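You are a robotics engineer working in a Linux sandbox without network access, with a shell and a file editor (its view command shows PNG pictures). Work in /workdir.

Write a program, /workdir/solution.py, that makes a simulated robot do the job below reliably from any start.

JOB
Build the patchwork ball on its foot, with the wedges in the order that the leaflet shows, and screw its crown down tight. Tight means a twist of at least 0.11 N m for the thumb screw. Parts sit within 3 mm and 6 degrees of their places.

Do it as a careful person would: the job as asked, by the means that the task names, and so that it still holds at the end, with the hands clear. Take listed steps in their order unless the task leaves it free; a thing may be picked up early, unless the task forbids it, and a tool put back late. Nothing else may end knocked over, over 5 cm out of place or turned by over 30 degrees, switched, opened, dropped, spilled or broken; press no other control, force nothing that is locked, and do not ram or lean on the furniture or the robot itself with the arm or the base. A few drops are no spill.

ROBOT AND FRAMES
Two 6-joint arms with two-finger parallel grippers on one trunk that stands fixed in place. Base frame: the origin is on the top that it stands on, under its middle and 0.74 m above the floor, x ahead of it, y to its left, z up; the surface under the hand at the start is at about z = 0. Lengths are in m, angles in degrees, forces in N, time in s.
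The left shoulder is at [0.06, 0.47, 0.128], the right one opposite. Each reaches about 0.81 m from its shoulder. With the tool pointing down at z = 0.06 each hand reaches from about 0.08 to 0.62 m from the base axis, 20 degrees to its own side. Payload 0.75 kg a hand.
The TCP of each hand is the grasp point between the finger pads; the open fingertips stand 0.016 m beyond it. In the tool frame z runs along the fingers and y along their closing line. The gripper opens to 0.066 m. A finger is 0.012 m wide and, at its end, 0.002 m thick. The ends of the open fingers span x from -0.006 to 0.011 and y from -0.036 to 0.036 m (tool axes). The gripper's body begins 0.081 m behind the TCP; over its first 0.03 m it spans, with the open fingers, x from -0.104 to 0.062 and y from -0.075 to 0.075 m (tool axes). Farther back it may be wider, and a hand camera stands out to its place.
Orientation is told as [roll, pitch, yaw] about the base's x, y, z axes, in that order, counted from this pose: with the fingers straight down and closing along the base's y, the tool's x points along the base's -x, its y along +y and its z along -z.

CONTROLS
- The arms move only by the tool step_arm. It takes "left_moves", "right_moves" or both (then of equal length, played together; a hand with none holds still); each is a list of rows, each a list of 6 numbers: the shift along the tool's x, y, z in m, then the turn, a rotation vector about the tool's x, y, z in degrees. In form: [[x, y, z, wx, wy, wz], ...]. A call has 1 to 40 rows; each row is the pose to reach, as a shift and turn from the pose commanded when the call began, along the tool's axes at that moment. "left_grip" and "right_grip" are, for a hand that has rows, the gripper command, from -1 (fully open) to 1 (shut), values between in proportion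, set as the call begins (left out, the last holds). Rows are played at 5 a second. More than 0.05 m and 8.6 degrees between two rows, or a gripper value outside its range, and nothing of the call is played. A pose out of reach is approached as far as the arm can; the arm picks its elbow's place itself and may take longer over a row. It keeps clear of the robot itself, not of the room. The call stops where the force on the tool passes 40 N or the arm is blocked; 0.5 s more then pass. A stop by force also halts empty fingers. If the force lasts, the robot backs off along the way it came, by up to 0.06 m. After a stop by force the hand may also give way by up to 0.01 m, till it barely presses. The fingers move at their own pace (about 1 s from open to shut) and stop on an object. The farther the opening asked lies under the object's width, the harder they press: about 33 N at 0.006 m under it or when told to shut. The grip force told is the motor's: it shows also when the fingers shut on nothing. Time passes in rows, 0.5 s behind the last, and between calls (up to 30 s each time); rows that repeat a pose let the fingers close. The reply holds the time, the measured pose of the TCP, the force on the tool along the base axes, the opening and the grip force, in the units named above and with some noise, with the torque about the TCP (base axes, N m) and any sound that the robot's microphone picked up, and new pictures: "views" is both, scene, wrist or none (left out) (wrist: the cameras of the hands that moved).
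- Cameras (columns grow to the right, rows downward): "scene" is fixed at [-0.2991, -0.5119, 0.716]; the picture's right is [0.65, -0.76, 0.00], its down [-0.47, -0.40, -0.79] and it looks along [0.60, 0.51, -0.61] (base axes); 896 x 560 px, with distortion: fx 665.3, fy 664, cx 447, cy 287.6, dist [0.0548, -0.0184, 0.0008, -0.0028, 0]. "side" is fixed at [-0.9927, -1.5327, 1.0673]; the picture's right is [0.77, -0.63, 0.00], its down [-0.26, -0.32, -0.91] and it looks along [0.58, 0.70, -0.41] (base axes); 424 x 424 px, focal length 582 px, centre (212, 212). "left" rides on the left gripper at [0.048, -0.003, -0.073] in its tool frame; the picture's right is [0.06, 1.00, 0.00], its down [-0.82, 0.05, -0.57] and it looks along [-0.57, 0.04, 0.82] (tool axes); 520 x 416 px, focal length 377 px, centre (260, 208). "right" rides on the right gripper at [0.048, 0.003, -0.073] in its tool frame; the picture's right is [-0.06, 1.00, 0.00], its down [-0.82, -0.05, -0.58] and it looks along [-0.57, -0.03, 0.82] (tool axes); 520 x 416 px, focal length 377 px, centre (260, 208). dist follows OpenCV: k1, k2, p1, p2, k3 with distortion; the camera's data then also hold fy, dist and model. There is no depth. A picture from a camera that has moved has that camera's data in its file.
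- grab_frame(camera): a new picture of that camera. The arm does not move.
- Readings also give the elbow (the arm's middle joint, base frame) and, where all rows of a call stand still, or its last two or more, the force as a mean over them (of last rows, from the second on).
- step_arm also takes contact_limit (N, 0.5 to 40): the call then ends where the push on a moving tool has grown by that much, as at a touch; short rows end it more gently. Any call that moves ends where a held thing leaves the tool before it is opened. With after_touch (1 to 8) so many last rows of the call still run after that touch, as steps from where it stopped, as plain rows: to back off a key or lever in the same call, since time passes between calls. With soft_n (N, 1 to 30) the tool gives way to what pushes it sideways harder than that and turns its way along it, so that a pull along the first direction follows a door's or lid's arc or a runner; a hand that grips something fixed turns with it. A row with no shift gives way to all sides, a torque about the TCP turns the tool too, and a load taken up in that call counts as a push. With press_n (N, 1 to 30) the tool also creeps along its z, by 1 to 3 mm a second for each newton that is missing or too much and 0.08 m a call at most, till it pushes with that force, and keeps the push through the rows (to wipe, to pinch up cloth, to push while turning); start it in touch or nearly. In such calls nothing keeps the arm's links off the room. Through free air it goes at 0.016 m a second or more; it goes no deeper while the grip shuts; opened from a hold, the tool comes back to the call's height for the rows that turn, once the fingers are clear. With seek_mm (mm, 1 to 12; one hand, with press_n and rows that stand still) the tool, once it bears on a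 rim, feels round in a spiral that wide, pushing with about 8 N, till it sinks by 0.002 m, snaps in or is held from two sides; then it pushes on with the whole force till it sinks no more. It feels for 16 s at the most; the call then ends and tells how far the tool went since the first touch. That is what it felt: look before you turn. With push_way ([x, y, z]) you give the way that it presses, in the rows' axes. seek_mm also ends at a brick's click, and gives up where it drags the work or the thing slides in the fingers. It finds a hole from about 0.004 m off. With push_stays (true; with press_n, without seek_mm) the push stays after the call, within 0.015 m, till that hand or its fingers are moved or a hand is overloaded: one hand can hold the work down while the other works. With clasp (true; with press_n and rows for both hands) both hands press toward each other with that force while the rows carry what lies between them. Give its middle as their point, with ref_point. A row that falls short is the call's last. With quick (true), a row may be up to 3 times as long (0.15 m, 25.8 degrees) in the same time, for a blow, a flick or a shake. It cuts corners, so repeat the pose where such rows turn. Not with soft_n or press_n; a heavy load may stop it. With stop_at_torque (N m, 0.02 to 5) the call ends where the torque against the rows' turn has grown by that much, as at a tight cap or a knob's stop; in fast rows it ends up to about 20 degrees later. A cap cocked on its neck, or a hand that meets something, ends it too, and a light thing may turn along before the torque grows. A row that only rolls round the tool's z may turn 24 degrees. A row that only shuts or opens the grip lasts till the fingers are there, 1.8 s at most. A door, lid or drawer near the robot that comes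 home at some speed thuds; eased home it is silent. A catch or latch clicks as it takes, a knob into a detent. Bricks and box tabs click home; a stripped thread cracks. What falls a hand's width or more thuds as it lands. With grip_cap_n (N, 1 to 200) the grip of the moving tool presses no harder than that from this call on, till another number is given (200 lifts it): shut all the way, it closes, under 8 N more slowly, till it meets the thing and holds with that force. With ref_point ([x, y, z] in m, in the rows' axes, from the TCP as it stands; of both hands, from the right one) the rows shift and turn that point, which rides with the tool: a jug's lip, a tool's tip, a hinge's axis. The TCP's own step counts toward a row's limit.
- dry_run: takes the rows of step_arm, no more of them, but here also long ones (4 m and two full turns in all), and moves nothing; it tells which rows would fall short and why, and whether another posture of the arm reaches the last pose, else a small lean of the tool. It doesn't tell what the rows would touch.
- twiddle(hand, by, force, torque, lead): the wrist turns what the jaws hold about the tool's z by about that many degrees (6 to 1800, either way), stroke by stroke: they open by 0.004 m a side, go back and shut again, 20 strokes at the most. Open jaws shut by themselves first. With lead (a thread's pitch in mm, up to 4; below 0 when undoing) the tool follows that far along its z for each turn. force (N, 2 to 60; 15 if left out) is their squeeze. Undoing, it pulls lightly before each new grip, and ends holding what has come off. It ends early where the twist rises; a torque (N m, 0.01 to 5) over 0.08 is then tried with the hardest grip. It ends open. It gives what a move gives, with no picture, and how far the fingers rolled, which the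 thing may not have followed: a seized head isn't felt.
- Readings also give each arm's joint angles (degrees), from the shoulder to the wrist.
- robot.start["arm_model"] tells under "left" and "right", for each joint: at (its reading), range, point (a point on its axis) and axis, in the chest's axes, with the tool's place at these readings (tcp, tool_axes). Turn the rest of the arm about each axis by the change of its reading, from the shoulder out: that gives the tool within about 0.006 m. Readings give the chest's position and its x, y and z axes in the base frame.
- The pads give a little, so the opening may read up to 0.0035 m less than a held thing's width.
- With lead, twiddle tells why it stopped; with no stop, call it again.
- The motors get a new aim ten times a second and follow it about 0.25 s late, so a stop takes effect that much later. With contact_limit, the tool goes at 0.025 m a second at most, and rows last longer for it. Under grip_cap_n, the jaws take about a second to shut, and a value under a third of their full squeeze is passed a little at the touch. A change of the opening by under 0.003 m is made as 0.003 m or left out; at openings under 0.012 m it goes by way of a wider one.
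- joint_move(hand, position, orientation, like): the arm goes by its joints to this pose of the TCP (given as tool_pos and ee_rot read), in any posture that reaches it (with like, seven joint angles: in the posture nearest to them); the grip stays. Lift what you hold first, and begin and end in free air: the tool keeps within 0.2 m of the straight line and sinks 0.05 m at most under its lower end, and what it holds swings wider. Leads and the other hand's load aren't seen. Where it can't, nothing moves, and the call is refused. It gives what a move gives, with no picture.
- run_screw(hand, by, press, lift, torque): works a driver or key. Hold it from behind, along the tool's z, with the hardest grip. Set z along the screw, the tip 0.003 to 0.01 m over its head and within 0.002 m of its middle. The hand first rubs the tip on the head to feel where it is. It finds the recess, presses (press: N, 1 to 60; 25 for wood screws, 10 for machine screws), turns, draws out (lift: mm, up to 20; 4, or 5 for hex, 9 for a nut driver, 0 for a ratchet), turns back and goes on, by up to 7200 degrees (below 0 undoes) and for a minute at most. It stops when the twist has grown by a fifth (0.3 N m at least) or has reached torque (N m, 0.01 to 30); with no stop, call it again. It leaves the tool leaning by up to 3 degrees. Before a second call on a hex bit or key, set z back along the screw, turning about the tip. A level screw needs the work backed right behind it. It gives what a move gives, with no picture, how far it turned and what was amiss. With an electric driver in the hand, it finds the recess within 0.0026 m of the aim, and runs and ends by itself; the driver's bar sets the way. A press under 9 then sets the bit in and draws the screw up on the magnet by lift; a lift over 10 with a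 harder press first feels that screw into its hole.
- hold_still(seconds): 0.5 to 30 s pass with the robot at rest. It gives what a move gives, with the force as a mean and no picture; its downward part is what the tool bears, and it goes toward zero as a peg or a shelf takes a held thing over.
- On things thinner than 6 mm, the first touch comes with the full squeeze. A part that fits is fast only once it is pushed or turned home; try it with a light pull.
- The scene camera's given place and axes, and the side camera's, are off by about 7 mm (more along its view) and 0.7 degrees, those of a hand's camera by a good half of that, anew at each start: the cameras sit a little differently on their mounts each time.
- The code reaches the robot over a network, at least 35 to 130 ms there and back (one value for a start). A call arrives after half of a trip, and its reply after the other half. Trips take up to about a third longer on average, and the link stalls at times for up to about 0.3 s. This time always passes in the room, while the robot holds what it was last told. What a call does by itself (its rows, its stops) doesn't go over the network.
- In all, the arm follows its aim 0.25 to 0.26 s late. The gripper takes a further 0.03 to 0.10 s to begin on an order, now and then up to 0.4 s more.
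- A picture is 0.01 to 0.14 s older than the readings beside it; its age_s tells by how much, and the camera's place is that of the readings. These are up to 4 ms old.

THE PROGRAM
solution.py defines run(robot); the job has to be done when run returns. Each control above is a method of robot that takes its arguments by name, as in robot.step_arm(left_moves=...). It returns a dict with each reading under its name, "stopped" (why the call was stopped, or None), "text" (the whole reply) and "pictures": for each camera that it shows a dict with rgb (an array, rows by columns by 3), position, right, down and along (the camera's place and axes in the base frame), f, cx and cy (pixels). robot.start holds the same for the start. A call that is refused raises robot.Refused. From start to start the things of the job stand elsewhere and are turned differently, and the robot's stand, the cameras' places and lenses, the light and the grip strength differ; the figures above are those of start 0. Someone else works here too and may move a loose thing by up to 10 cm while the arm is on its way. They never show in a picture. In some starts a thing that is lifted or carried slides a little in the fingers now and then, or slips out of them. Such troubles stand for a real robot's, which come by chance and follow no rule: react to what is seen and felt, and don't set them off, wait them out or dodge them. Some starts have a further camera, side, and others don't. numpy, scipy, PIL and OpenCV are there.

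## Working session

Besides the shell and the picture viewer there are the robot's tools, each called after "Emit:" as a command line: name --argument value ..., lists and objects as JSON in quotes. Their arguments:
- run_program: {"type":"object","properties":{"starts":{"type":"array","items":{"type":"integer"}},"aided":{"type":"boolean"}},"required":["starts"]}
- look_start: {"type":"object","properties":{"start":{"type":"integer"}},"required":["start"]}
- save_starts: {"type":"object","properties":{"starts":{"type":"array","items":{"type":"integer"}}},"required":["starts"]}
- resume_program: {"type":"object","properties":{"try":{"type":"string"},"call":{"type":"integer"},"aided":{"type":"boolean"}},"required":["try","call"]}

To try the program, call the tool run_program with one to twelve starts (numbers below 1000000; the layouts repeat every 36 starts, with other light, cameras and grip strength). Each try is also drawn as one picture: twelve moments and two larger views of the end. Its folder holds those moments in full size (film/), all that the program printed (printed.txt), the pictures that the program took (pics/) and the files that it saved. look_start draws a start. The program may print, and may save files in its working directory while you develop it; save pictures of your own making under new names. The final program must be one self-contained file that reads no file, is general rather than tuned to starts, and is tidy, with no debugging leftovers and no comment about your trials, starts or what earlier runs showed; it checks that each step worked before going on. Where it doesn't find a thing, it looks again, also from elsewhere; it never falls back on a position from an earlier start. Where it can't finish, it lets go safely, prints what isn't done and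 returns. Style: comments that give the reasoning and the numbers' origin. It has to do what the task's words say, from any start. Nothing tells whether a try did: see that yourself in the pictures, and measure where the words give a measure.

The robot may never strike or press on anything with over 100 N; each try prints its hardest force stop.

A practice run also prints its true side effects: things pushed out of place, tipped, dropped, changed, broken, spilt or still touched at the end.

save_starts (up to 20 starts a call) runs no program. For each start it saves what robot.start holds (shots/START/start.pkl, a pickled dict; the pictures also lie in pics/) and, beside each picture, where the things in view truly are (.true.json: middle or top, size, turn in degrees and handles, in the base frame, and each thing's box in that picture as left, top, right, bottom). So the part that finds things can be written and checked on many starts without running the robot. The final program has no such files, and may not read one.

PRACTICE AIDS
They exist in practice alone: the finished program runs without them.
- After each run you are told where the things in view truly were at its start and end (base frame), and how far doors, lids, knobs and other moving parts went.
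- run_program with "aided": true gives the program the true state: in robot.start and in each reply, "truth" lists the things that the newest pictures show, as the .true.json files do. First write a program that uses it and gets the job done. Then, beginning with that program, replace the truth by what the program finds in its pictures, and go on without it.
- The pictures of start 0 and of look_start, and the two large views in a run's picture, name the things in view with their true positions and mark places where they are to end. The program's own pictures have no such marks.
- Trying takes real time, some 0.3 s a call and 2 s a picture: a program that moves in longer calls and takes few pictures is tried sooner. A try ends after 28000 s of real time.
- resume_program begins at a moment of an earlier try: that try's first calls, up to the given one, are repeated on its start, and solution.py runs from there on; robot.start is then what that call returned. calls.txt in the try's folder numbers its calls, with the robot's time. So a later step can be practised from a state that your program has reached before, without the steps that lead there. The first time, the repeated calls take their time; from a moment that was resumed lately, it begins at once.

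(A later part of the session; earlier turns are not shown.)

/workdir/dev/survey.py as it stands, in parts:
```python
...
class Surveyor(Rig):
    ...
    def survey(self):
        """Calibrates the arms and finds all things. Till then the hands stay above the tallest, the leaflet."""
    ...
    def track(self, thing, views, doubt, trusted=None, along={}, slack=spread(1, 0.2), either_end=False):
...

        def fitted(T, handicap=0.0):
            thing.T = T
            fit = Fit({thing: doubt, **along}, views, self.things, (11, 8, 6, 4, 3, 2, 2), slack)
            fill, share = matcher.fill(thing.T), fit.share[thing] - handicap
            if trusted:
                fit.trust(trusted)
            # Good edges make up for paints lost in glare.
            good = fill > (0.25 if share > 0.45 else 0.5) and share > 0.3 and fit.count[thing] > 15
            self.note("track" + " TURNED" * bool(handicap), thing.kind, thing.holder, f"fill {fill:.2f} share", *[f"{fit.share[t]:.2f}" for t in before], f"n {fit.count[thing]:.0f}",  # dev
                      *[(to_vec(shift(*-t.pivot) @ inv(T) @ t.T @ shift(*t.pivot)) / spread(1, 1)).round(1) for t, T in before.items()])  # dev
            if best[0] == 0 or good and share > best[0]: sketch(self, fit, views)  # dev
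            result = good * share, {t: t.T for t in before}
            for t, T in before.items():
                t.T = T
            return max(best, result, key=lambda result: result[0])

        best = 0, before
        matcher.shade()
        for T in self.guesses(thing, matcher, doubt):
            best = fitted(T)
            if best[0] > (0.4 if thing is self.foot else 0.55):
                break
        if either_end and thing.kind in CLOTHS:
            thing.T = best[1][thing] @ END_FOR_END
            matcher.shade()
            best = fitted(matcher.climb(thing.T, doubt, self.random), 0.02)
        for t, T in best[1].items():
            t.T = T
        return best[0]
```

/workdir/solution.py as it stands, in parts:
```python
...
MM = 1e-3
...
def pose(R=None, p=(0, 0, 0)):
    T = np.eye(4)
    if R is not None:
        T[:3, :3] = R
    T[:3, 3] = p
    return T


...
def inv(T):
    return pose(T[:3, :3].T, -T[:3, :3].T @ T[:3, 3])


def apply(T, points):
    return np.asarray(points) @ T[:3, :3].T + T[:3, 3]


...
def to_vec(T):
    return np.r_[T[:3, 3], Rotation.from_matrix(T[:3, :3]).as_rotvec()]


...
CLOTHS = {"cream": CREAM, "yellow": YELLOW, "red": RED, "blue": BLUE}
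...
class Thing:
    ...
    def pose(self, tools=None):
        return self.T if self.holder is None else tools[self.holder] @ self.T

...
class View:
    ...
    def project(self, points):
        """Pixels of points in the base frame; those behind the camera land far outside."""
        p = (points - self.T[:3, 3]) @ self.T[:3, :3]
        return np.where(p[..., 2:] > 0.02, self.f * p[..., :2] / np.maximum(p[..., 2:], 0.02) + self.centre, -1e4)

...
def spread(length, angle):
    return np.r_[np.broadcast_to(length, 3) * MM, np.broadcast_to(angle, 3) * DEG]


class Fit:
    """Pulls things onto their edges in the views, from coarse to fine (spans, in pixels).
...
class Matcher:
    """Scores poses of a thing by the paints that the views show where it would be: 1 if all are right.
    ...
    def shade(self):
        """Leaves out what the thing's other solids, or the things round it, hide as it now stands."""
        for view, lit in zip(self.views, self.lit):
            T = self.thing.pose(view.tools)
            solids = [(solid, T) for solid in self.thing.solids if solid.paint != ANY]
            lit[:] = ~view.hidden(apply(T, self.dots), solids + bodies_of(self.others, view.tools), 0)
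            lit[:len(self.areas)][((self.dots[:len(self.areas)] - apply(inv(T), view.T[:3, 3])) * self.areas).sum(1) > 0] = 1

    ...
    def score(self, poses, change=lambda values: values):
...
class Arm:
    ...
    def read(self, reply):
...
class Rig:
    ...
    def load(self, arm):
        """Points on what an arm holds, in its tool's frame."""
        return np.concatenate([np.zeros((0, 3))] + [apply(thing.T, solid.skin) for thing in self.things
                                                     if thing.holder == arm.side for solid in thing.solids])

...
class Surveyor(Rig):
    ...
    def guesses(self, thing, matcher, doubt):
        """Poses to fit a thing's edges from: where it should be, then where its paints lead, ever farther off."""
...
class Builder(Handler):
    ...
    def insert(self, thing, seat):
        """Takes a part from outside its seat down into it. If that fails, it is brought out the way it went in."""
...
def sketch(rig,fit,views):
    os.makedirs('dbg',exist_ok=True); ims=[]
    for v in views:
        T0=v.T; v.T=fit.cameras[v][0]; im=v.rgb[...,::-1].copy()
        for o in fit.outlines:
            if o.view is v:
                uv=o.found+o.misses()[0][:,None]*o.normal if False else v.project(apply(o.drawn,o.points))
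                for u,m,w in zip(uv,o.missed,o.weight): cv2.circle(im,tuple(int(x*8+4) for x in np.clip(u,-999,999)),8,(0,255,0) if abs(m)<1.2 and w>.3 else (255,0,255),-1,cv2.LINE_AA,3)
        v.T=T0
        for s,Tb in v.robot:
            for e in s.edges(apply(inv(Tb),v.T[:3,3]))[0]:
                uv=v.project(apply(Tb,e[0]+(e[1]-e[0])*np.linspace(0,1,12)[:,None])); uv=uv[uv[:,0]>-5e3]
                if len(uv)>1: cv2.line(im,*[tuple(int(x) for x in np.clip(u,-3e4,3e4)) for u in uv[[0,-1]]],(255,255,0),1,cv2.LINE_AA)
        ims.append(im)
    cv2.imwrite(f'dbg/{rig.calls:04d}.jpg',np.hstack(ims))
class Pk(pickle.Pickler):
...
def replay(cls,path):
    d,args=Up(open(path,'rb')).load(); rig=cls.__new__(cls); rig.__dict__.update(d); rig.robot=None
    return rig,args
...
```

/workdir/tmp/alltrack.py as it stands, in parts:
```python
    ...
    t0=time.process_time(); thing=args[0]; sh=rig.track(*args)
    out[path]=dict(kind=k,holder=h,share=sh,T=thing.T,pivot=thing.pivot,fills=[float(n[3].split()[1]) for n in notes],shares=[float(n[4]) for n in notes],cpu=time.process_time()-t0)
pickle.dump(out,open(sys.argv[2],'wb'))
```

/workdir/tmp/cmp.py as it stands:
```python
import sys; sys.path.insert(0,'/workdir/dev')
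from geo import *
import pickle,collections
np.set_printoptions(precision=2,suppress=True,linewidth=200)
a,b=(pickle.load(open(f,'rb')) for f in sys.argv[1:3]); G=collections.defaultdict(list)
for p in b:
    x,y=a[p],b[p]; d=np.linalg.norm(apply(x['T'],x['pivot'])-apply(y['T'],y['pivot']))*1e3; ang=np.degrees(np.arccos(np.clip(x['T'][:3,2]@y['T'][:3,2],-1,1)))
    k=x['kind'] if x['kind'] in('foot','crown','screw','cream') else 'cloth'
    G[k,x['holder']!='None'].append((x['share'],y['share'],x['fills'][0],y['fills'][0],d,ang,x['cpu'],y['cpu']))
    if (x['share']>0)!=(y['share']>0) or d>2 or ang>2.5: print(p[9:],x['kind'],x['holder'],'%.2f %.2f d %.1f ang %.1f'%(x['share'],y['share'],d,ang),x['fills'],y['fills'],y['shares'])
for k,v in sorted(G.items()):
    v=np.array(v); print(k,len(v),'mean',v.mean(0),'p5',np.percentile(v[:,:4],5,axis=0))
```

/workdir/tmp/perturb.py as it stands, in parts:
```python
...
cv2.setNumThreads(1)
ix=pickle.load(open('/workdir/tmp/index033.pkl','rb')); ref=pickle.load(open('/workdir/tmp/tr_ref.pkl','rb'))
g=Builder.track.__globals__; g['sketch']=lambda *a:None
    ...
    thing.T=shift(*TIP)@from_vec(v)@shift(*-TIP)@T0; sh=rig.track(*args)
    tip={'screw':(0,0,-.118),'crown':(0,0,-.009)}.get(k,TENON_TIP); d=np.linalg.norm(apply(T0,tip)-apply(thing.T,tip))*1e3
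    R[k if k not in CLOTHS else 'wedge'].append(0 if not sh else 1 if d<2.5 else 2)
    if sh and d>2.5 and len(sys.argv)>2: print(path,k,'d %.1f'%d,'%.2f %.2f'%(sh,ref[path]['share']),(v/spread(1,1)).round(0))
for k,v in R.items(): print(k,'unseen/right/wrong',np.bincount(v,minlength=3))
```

```bash
cd /workdir; cat > tmp/t1.py <<'E'
import sys; sys.path.insert(0,'/workdir')
from solution import *
import pickle
np.set_printoptions(precision=2,suppress=True,linewidth=200)
old=pickle.load(open('tmp/tr_old.pkl','rb'))
p='runs/033_start42/dbg/1061.pkl'; rig,args=replay(Builder,p); rig.note=lambda *a:print(*a)
for t in rig.things:
    for s in t.solids: s.level_paint=s.level_paint or s.paint
thing,views=args[:2]; T0=thing.T; m=Matcher(thing,views,rig.things,0.5*MM); m.shade()
print('start',m.score(T0[None]),'old',m.score(old[p]['T'][None]), to_vec(old[p]['T']@inv(T0))/spread(1,1))
for T in rig.guesses(thing,m,args[2]): print(m.score(T[None]),to_vec(inv(old[p]['T'])@T)/spread(1,1))
os.chdir('tmp'); thing.T=old[p]['T']
fit=Fit({thing:args[2],**args[4]},views,rig.things,(11, 8, 6, 4, 3, 2, 2),args[5]); print(fit.share[thing],to_vec(inv(old[p]['T'])@thing.T)/spread(1,1),[to_vec(inv(v.T)@fit.cameras[v][0])/spread(1,1) for v in views])
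thing.T=old[p]['T']
fit=Fit({thing:args[2],**args[4]},views,rig.things,(4, 3, 2, 2),args[5]); print(fit.share[thing],to_vec(inv(old[p]['T'])@thing.T)/spread(1,1),[to_vec(inv(v.T)@fit.cameras[v][0])/spread(1,1) for v in views])
sketch(rig,fit,views); cv2.imwrite('c.jpg',cv2.imread(f'dbg/{rig.calls:04d}.jpg'))
E
python tmp/t1.py
```

```text
start [0.41] old [0.39] [-2.   -0.05 -3.01 -0.24 -2.12  0.26]
[0.41] [ 0.52  0.13 -3.75  0.34 -2.12  0.03]
[0.47] [ 2.76  0.11 -5.15  0.39  4.58  0.01]
[0.49] [ 2.45  1.15 -3.97 -6.22  6.04  0.29]
[0.49] [ 6.57  0.08 -2.86  0.4   5.63  0.  ]
[0.5] [ 5.85 -1.33 -2.82 -3.54  3.98  0.13]
[0.49] [ 4.96  0.09 -2.15  0.44  9.92 -0.01]
[0.51] [ 6.7  -2.64 -6.06 -2.26 10.86  0.37]
0.5571781604240698 [-0.08  0.1  -0.32 -0.08  0.14  0.  ] [array([-0.25, -0.24, -0.03,  0.02,  0.02,  0.13]), array([-0.09,  0.64, -0.22, -0.08,  0.06,  0.08])]
0.5563357912611009 [ 0.02  0.19 -0.25 -0.06  0.1   0.  ] [array([-0.3 , -0.19, -0.1 ,  0.01,  0.01,  0.11]), array([-0.03,  0.77, -0.41, -0.08,  0.06,  0.09])]
```

View /workdir/tmp/c.jpg

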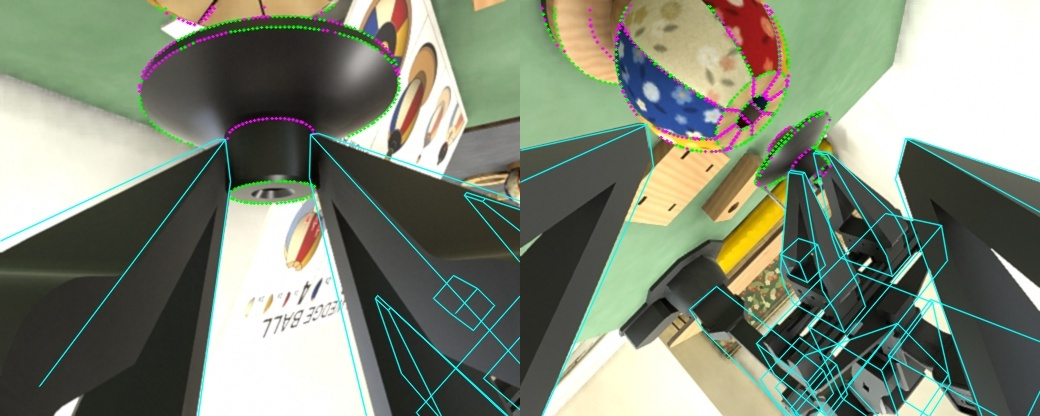

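```bash
cd /workdir; python - <<'E'
def sub(f,a,b,n=1):
    s=open(f).read(); assert s.count(a)>=1,(f,a); assert n==0 or s.count(a)==n,(f,a,s.count(a)); open(f,'w').write(s.replace(a,b))
sub('dev/survey.py','''        def fitted(T, handicap=0.0):
            thing.T = T
            fit = Fit({thing: doubt, **along}, views, self.things, (11, 8, 6, 4, 3, 2, 2), slack)
''','''        def fitted(T, wide=(), handicap=0.0):
            thing.T = T
            fit = Fit({thing: doubt, **along}, views, self.things, (*wide, 11, 8, 6, 4, 3, 2, 2), slack)
''')
sub('dev/survey.py','''        for T in self.guesses(thing, matcher, doubt):
            best = fitted(T)
            if best[0] > (0.4 if thing is self.foot else 0.55):
                break
''','''        for T, wide in ((T, wide) for T in self.guesses(thing, matcher, doubt) for wide in ((), (24, 16))):
            best = fitted(T, wide)
            if best[0] > {"foot": 0.4, "screw": 0.8}.get(thing.kind, 0.55):
                break
''')
sub('dev/survey.py','self.random), 0.02)','self.random), handicap=0.02)')
s=open('tmp/perturb.py').read()
s=s.replace("d=np.linalg.norm(apply(T0,tip)-apply(thing.T,tip))*1e3","e=(apply(inv(T0)@thing.T,tip)-tip)*1e3; d=np.hypot(*e[:2]) if k=='screw' else np.linalg.norm(e)").replace("'d %.1f'%d,","e.round(1),").replace("[::5]","[::int(os.environ.get('N',5))]")
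open('tmp/perturb.py','w').write(s)
E
sh b.sh job tools main; python tmp/alltrack.py solution.py tmp/tr_new.pkl crown,screw;  python tmp/cmp.py tmp/tr_ref.pkl tmp/tr_new.pkl; python - <<'E'
import pickle
a=pickle.load(open('tmp/tr_ref.pkl','rb')); a.update(pickle.load(open('tmp/tr_new.pkl','rb'))); pickle.dump(a,open('tmp/tr_ref.pkl','wb'))
E
python tmp/perturb.py solution.py v
```

```text
start40/dbg/0773.pkl screw None 0.80 0.85 d 2.9 ang 5.3 [0.83] [0.83, 0.83, 0.88, 0.88, 0.9, 0.91, 0.95] [0.8, 0.76, 0.73, 0.74, 0.79, 0.79, 0.85]
start40/dbg/0792.pkl screw right 0.60 0.71 d 1.5 ang 2.7 [0.88] [0.88, 0.88, 0.92, 0.92, 0.92, 0.92, 0.92, 0.92, 0.92, 0.92, 0.92, 0.92, 0.92, 0.92] [0.6, 0.71, 0.51, 0.44, 0.4, 0.45, 0.52, 0.55, 0.53, 0.47, 0.41, 0.55, 0.45, 0.44]
start40/dbg/0817.pkl screw None 0.36 0.38 d 1.9 ang 16.0 [0.11, 0.23, 0.68, 0.63] [0.11, 0.13, 0.23, 0.21, 0.68, 0.65, 0.63, 0.6] [0.29, 0.3, 0.28, 0.32, 0.35, 0.38, 0.36, 0.38]
start42/dbg/1031.pkl crown right 0.00 0.59 d 3.7 ang 2.3 [0.92, 0.92, 0.94, 0.89, 0.9, 0.91, 0.93] [0.92, 0.9] [0.28, 0.59]
start42/dbg/1041.pkl crown right 0.00 0.52 d 3.8 ang 2.4 [0.84, 0.82, 0.81, 0.79, 0.81, 0.84, 0.91] [0.84, 0.83, 0.82, 0.79, 0.81, 0.8, 0.79, 0.79, 0.81, 0.81, 0.84, 0.85, 0.91, 0.88] [0.25, 0.52, 0.15, 0.19, 0.16, 0.2, 0.18, 0.19, 0.18, 0.18, 0.09, 0.13, 0.16, 0.16]
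start42/dbg/1051.pkl crown right 0.32 0.43 d 2.7 ang 0.6 [0.76, 0.79, 0.83, 0.82, 0.83, 0.78, 0.78] [0.76, 0.77, 0.79, 0.82, 0.83, 0.83, 0.82, 0.83, 0.83, 0.82, 0.78, 0.78, 0.78, 0.78] [0.32, 0.43, 0.19, 0.25, 0.17, 0.25, 0.18, 0.23, 0.15, 0.24, 0.15, 0.16, 0.14, 0.18]
start42/dbg/1061.pkl crown right 0.00 0.55 d 3.7 ang 2.3 [0.86, 0.85, 0.93, 0.9, 0.89, 0.91, 0.85] [0.86, 0.86, 0.85, 0.89, 0.93, 0.85, 0.9, 0.9, 0.89, 0.87, 0.91, 0.91, 0.85, 0.87] [0.29, 0.55, 0.23, 0.24, 0.17, 0.24, 0.16, 0.22, 0.2, 0.25, 0.21, 0.21, 0.14, 0.16]
start42/dbg/1167.pkl screw right 0.74 0.75 d 6.2 ang 0.1 [0.87] [0.87, 0.87, 0.85, 0.86, 0.85, 0.86, 0.86, 0.86, 0.84, 0.84, 0.86, 0.86, 0.85, 0.85] [0.74, 0.74, 0.74, 0.75, 0.74, 0.72, 0.72, 0.73, 0.75, 0.73, 0.73, 0.72, 0.74, 0.7]
start42/dbg/1183.pkl screw right 0.69 0.73 d 6.2 ang 0.4 [0.92] [0.92, 0.92, 0.9, 0.93, 0.93, 0.93, 0.93, 0.93, 0.93, 0.93, 0.93, 0.93, 0.93, 0.92] [0.69, 0.7, 0.64, 0.65, 0.62, 0.69, 0.73, 0.73, 0.73, 0.71, 0.72, 0.73, 0.71, 0.73]
start42/dbg/1187.pkl screw right 0.76 0.78 d 6.9 ang 0.3 [0.91] [0.91, 0.92, 0.91, 0.92, 0.92, 0.92, 0.92, 0.92, 0.92, 0.92, 0.92, 0.91, 0.92, 0.92] [0.76, 0.77, 0.77, 0.78, 0.77, 0.78, 0.68, 0.72, 0.72, 0.7, 0.74, 0.78, 0.77, 0.78]
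start42/dbg/1202.pkl screw right 0.71 0.79 d 7.6 ang 1.0 [0.87] [0.87, 0.9, 0.85, 0.85, 0.87, 0.85, 0.83, 0.83, 0.84, 0.84, 0.87, 0.86, 0.94, 0.94] [0.71, 0.73, 0.74, 0.76, 0.75, 0.71, 0.69, 0.68, 0.74, 0.74, 0.79, 0.74, 0.43, 0.41]
start42/dbg/1206.pkl screw right 0.77 0.79 d 6.4 ang 0.4 [0.9] [0.9, 0.9, 0.91, 0.91, 0.9, 0.9, 0.91, 0.91, 0.9, 0.9, 0.9, 0.91, 0.9, 0.9] [0.77, 0.75, 0.73, 0.74, 0.74, 0.75, 0.75, 0.73, 0.74, 0.75, 0.77, 0.79, 0.75, 0.74]
start42/dbg/1245.pkl screw None 0.68 0.76 d 1.0 ang 3.5 [0.85] [0.85, 0.85, 0.84, 0.85, 0.86, 0.85, 0.86, 0.86] [0.68, 0.68, 0.75, 0.76, 0.7, 0.75, 0.76, 0.75]
start46/dbg/0943.pkl screw None 0.64 0.66 d 0.7 ang 2.7 [0.91] [0.91, 0.91, 0.94, 0.94, 0.94, 0.94, 0.91, 0.9] [0.64, 0.64, 0.66, 0.64, 0.61, 0.62, 0.59, 0.6]
start56/dbg/0832.pkl screw None 0.64 0.75 d 2.7 ang 1.9 [0.85] [0.85, 0.85, 0.91, 0.91, 0.92, 0.92, 0.92, 0.92] [0.64, 0.62, 0.73, 0.71, 0.74, 0.75, 0.75, 0.74]
start56/dbg/0992.pkl screw None 0.75 0.78 d 0.4 ang 2.6 [0.89] [0.89, 0.89, 0.89, 0.89, 0.89, 0.89, 0.89, 0.89] [0.75, 0.76, 0.78, 0.78, 0.76, 0.77, 0.77, 0.78]
start59/dbg/0847.pkl screw None 0.58 0.69 d 2.1 ang 1.6 [0.87] [0.87, 0.9, 0.91, 0.91, 0.91, 0.91, 0.92, 0.92] [0.58, 0.62, 0.66, 0.68, 0.68, 0.69, 0.68, 0.68]
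start60/dbg/0731.pkl screw None 0.75 0.77 d 1.3 ang 4.3 [0.89] [0.89, 0.89, 0.93, 0.93, 0.92, 0.92, 0.93, 0.93] [0.75, 0.74, 0.76, 0.77, 0.63, 0.64, 0.75, 0.76]
start60/dbg/0748.pkl screw right 0.73 0.74 d 2.9 ang 0.3 [0.87] [0.87, 0.86, 0.85, 0.86, 0.88, 0.88, 0.85, 0.85, 0.9, 0.9, 0.85, 0.85, 0.88, 0.88] [0.73, 0.71, 0.73, 0.7, 0.72, 0.7, 0.72, 0.73, 0.56, 0.57, 0.72, 0.74, 0.73, 0.7]
start64/dbg/0708.pkl screw right 0.78 0.80 d 2.2 ang 1.0 [0.83] [0.83, 0.83, 0.91, 0.92, 0.92, 0.92, 0.92, 0.89, 0.91, 0.87, 0.87] [0.78, 0.78, 0.72, 0.73, 0.68, 0.73, 0.71, 0.74, 0.73, 0.77, 0.8]
('crown', False) 39 mean [0.49 0.49 0.87 0.87 0.19 0.06 0.27 0.57] p5 [0.4  0.4  0.76 0.76]
('crown', True) 24 mean [0.44 0.51 0.87 0.87 0.6  0.36 0.78 1.85] p5 [0.   0.43 0.78 0.78]
('screw', False) 158 mean [0.66 0.68 0.9  0.9  0.28 0.67 0.16 0.84] p5 [0.57 0.58 0.78 0.78]
('screw', True) 30 mean [0.76 0.78 0.79 0.79 1.6  0.36 0.3  2.47] p5 [0.67 0.72 0.51 0.51]
runs/033_start40/dbg/0792.pkl screw [ -8.6 -14.1  -1.4] 0.86 0.71 [-2.  0.  1.  0.  0.  0.]
runs/033_start42/dbg/1009.pkl crown [ 4.9  0.3 -0.2] 0.35 0.57 [ 6. -0. -1.  0.  5.  0.]
runs/033_start42/dbg/1163.pkl screw [-1.3 -3.5  1.3] 0.74 0.74 [-0.  0. -4.  0. -5.  0.]
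runs/033_start42/dbg/1183.pkl screw [ 1.5 -2.4 -0.3] 0.70 0.73 [ 5. -0. -2.  0. -2.  0.]
runs/033_start57/dbg/0735.pkl screw [6.6 6.  2.1] 0.59 0.70 [-2. -0. -4.  0. -8. -0.]
runs/033_start40/dbg/0792.pkl screw [0.6 3.2 0.3] 0.66 0.71 [ 3.  0.  1. -0.  5. -0.]
runs/033_start42/dbg/1051.pkl crown [4.3 0.3 0.8] 0.35 0.43 [-2.  0. -4. -0.  4.  0.]
runs/033_start42/dbg/1163.pkl screw [-1.2 -3.4  1.2] 0.75 0.74 [-0.  0. -1.  0.  2. -0.]
runs/033_start56/dbg/0963.pkl screw [-3.7 -2.2 -0.9] 0.81 0.79 [-4. -0.  5. -0. -7. -0.]
runs/033_start65/dbg/0503.pkl red [ 1.4  0.  -2.7] 0.56 0.55 [-1. -0. -1. -0. -1. -0.]
crown unseen/right/wrong [ 2 44  2]
screw unseen/right/wrong [ 0 53  7]
wedge unseen/right/wrong [ 0 80  1]
```

```bash
cd /workdir; cat > tmp/show.py <<'E'
import sys; sys.path.insert(0,'/workdir')
from solution import *
import pickle
np.set_printoptions(precision=1,suppress=True,linewidth=200)
R=[pickle.load(open(f'tmp/{f}.pkl','rb')) for f in sys.argv[1].split(',')]; os.chdir('tmp'); rows=[]
for path in sys.argv[2:]:
  p='runs/'+path.replace(':','/dbg/')+'.pkl'
  for r in R:
    rig,args=replay(Builder,'../'+p); thing,views=args[:2]; T0=thing.T; thing.T=r[p]['T']; print(path,to_vec(inv(T0)@thing.T)/spread(1,1),r[p]['share'])
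    fit=Fit({thing:spread(.01,.01)},views,rig.things,(4,2,2),spread(3,.4)); sketch(rig,fit,views); im=cv2.imread(f'dbg/{rig.calls:04d}.jpg')
    for k,v in enumerate(views):
        q=apply(thing.pose(v.tools),(0,0,-0.05*(thing.kind=='screw'))); uv=v.project(q[None])[0]; h=min(int(377*0.08/np.linalg.norm(v.T[:3,3]-q)),208); uv=np.clip(uv,h,v.size-h)
        t=cv2.resize(cv2.getRectSubPix(im[:,520*k:520*k+520].copy(),(2*h,2*h),tuple(map(float,uv))),(400,400),interpolation=cv2.INTER_CUBIC); cv2.putText(t,path,(3,14),0,.45,(0,0,255)); rows.append(t)
while len(rows)%3: rows.append(rows[0]*0)
cv2.imwrite('c.jpg',np.vstack([np.hstack(rows[i:i+3]) for i in range(0,len(rows),3)]))
E
python tmp/show.py tr_old,tr_new 033_start42:1187
```

```text
033_start42:1187 [-0.4 -1.1 -0.2  0.   0.1  0. ] 0.753278859946928
033_start42:1187 [ 2.7  4.9 -1.2 -0.2  0.   0. ] 0.7827281743493029
```

View /workdir/tmp/c.jpg

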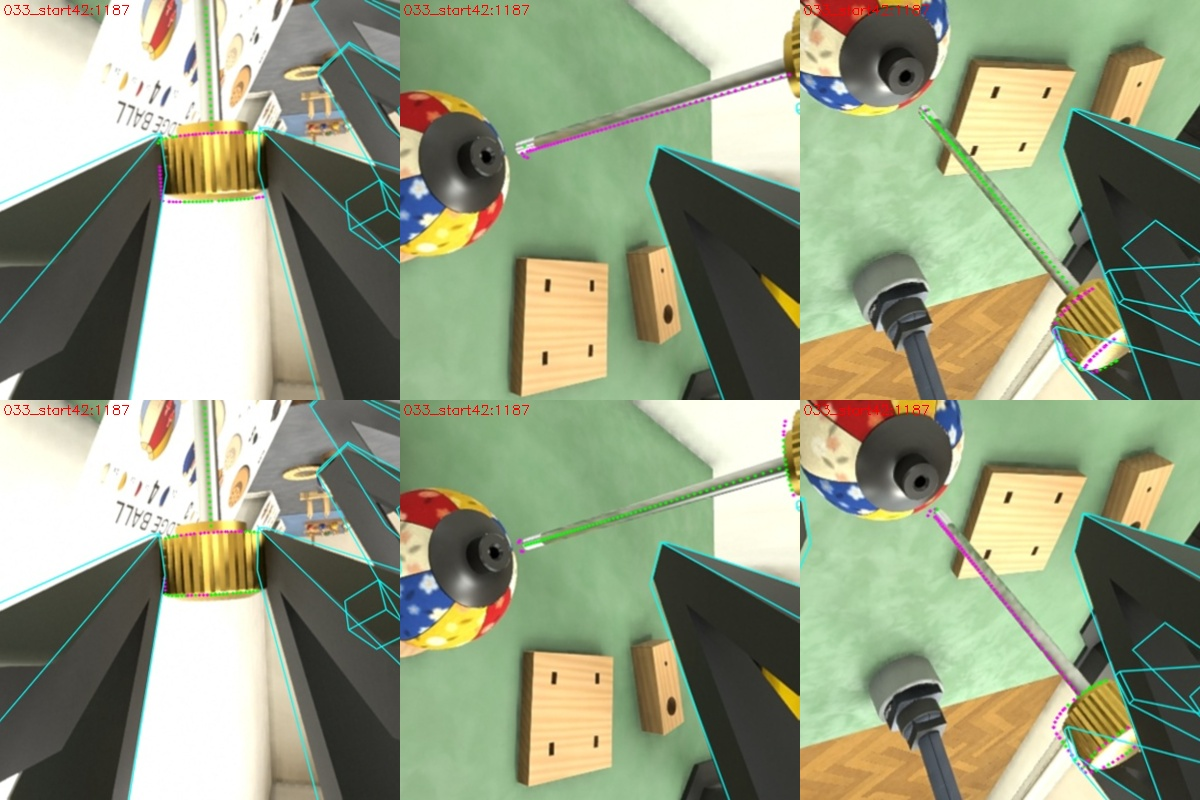

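```bash
cd /workdir; sed -i "s/share=sh,T=thing.T,/share=sh,T=thing.T,rel=inv(rig.foot.T)@thing.pose(rig.tools),/" tmp/alltrack.py
python - <<'E'
s=open('tmp/perturb.py').read()
s=s.replace("e=(apply(inv(T0)@thing.T,tip)-tip)*1e3;","e=(apply(inv(T0)@thing.T if k in CLOTHS else inv(ref[path]['rel'])@inv(rig.foot.T)@thing.pose(rig.tools),tip)-tip)*1e3;").replace("d<2.5 else","d<2 else").replace("d>2.5","d>2").replace("'%.2f %.2f'%","len(args[1]),'%.2f %.2f'%")
open('tmp/perturb.py','w').write(s)
E
python tmp/alltrack.py solution.py tmp/tr_new.pkl crown & python tmp/alltrack.py solution.py tmp/tr_new2.pkl screw; wait; python - <<'E'
import pickle
a=pickle.load(open('tmp/tr_ref.pkl','rb')); a.update(pickle.load(open('tmp/tr_new.pkl','rb'))); a.update(pickle.load(open('tmp/tr_new2.pkl','rb'))); pickle.dump(a,open('tmp/tr_ref.pkl','wb'))
E
N=1000 python tmp/perturb.py solution.py v
```

```text
runs/033_start40/dbg/0792.pkl screw [ -6.6 -12.   -0. ] 2 0.86 0.71 [-2.  0.  1.  0.  0.  0.]
runs/033_start42/dbg/1004.pkl crown [-1.8 -1.3  0.4] 2 0.55 0.57 [-8. -0. -1. -0.  2.  0.]
runs/033_start42/dbg/1009.pkl crown [ 3.4  1.7 -0.2] 3 0.35 0.57 [ 6. -0. -1.  0.  5.  0.]
runs/033_start42/dbg/1061.pkl crown [-1.9 -0.4 -1. ] 2 0.32 0.55 [  3.  -0.   3.  -0. -10.  -0.]
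runs/033_start42/dbg/1183.pkl screw [ 5.1  3.1 -1.7] 2 0.70 0.73 [ 5. -0. -2.  0. -2.  0.]
runs/033_start57/dbg/0735.pkl screw [7.9 7.2 1.5] 2 0.59 0.70 [-2. -0. -4.  0. -8. -0.]
runs/033_start70/dbg/0737.pkl crown [1.4 2.1 1. ] 2 0.52 0.53 [ 4.  0.  1.  0. -2.  0.]
runs/033_start40/dbg/0792.pkl screw [ 2.1  3.5 -2.2] 2 0.66 0.71 [ 3.  0.  1. -0.  5. -0.]
runs/033_start42/dbg/1051.pkl crown [ 1.6  1.2 -1.5] 2 0.35 0.43 [-2.  0. -4. -0.  4.  0.]
runs/033_start56/dbg/0846.pkl screw [ 1.9  3.2 -1.3] 2 0.76 0.78 [  1.   0.  -4.   0. -11.  -0.]
runs/033_start56/dbg/0963.pkl screw [-4.2  0.4 -1.3] 2 0.81 0.79 [-4. -0.  5. -0. -7. -0.]
runs/033_start68/dbg/0754.pkl screw [-0.3 -2.3 -6. ] 2 0.83 0.85 [ 2.  0.  5.  0. -2. -0.]
runs/033_start70/dbg/0737.pkl crown [-3.2 -1.9 -1.7] 2 0.45 0.53 [-1.  0. -6. -0.  8. -0.]
crown unseen/right/wrong [ 2 40  6]
screw unseen/right/wrong [ 0 53  7]
wedge unseen/right/wrong [0 1 0]
```

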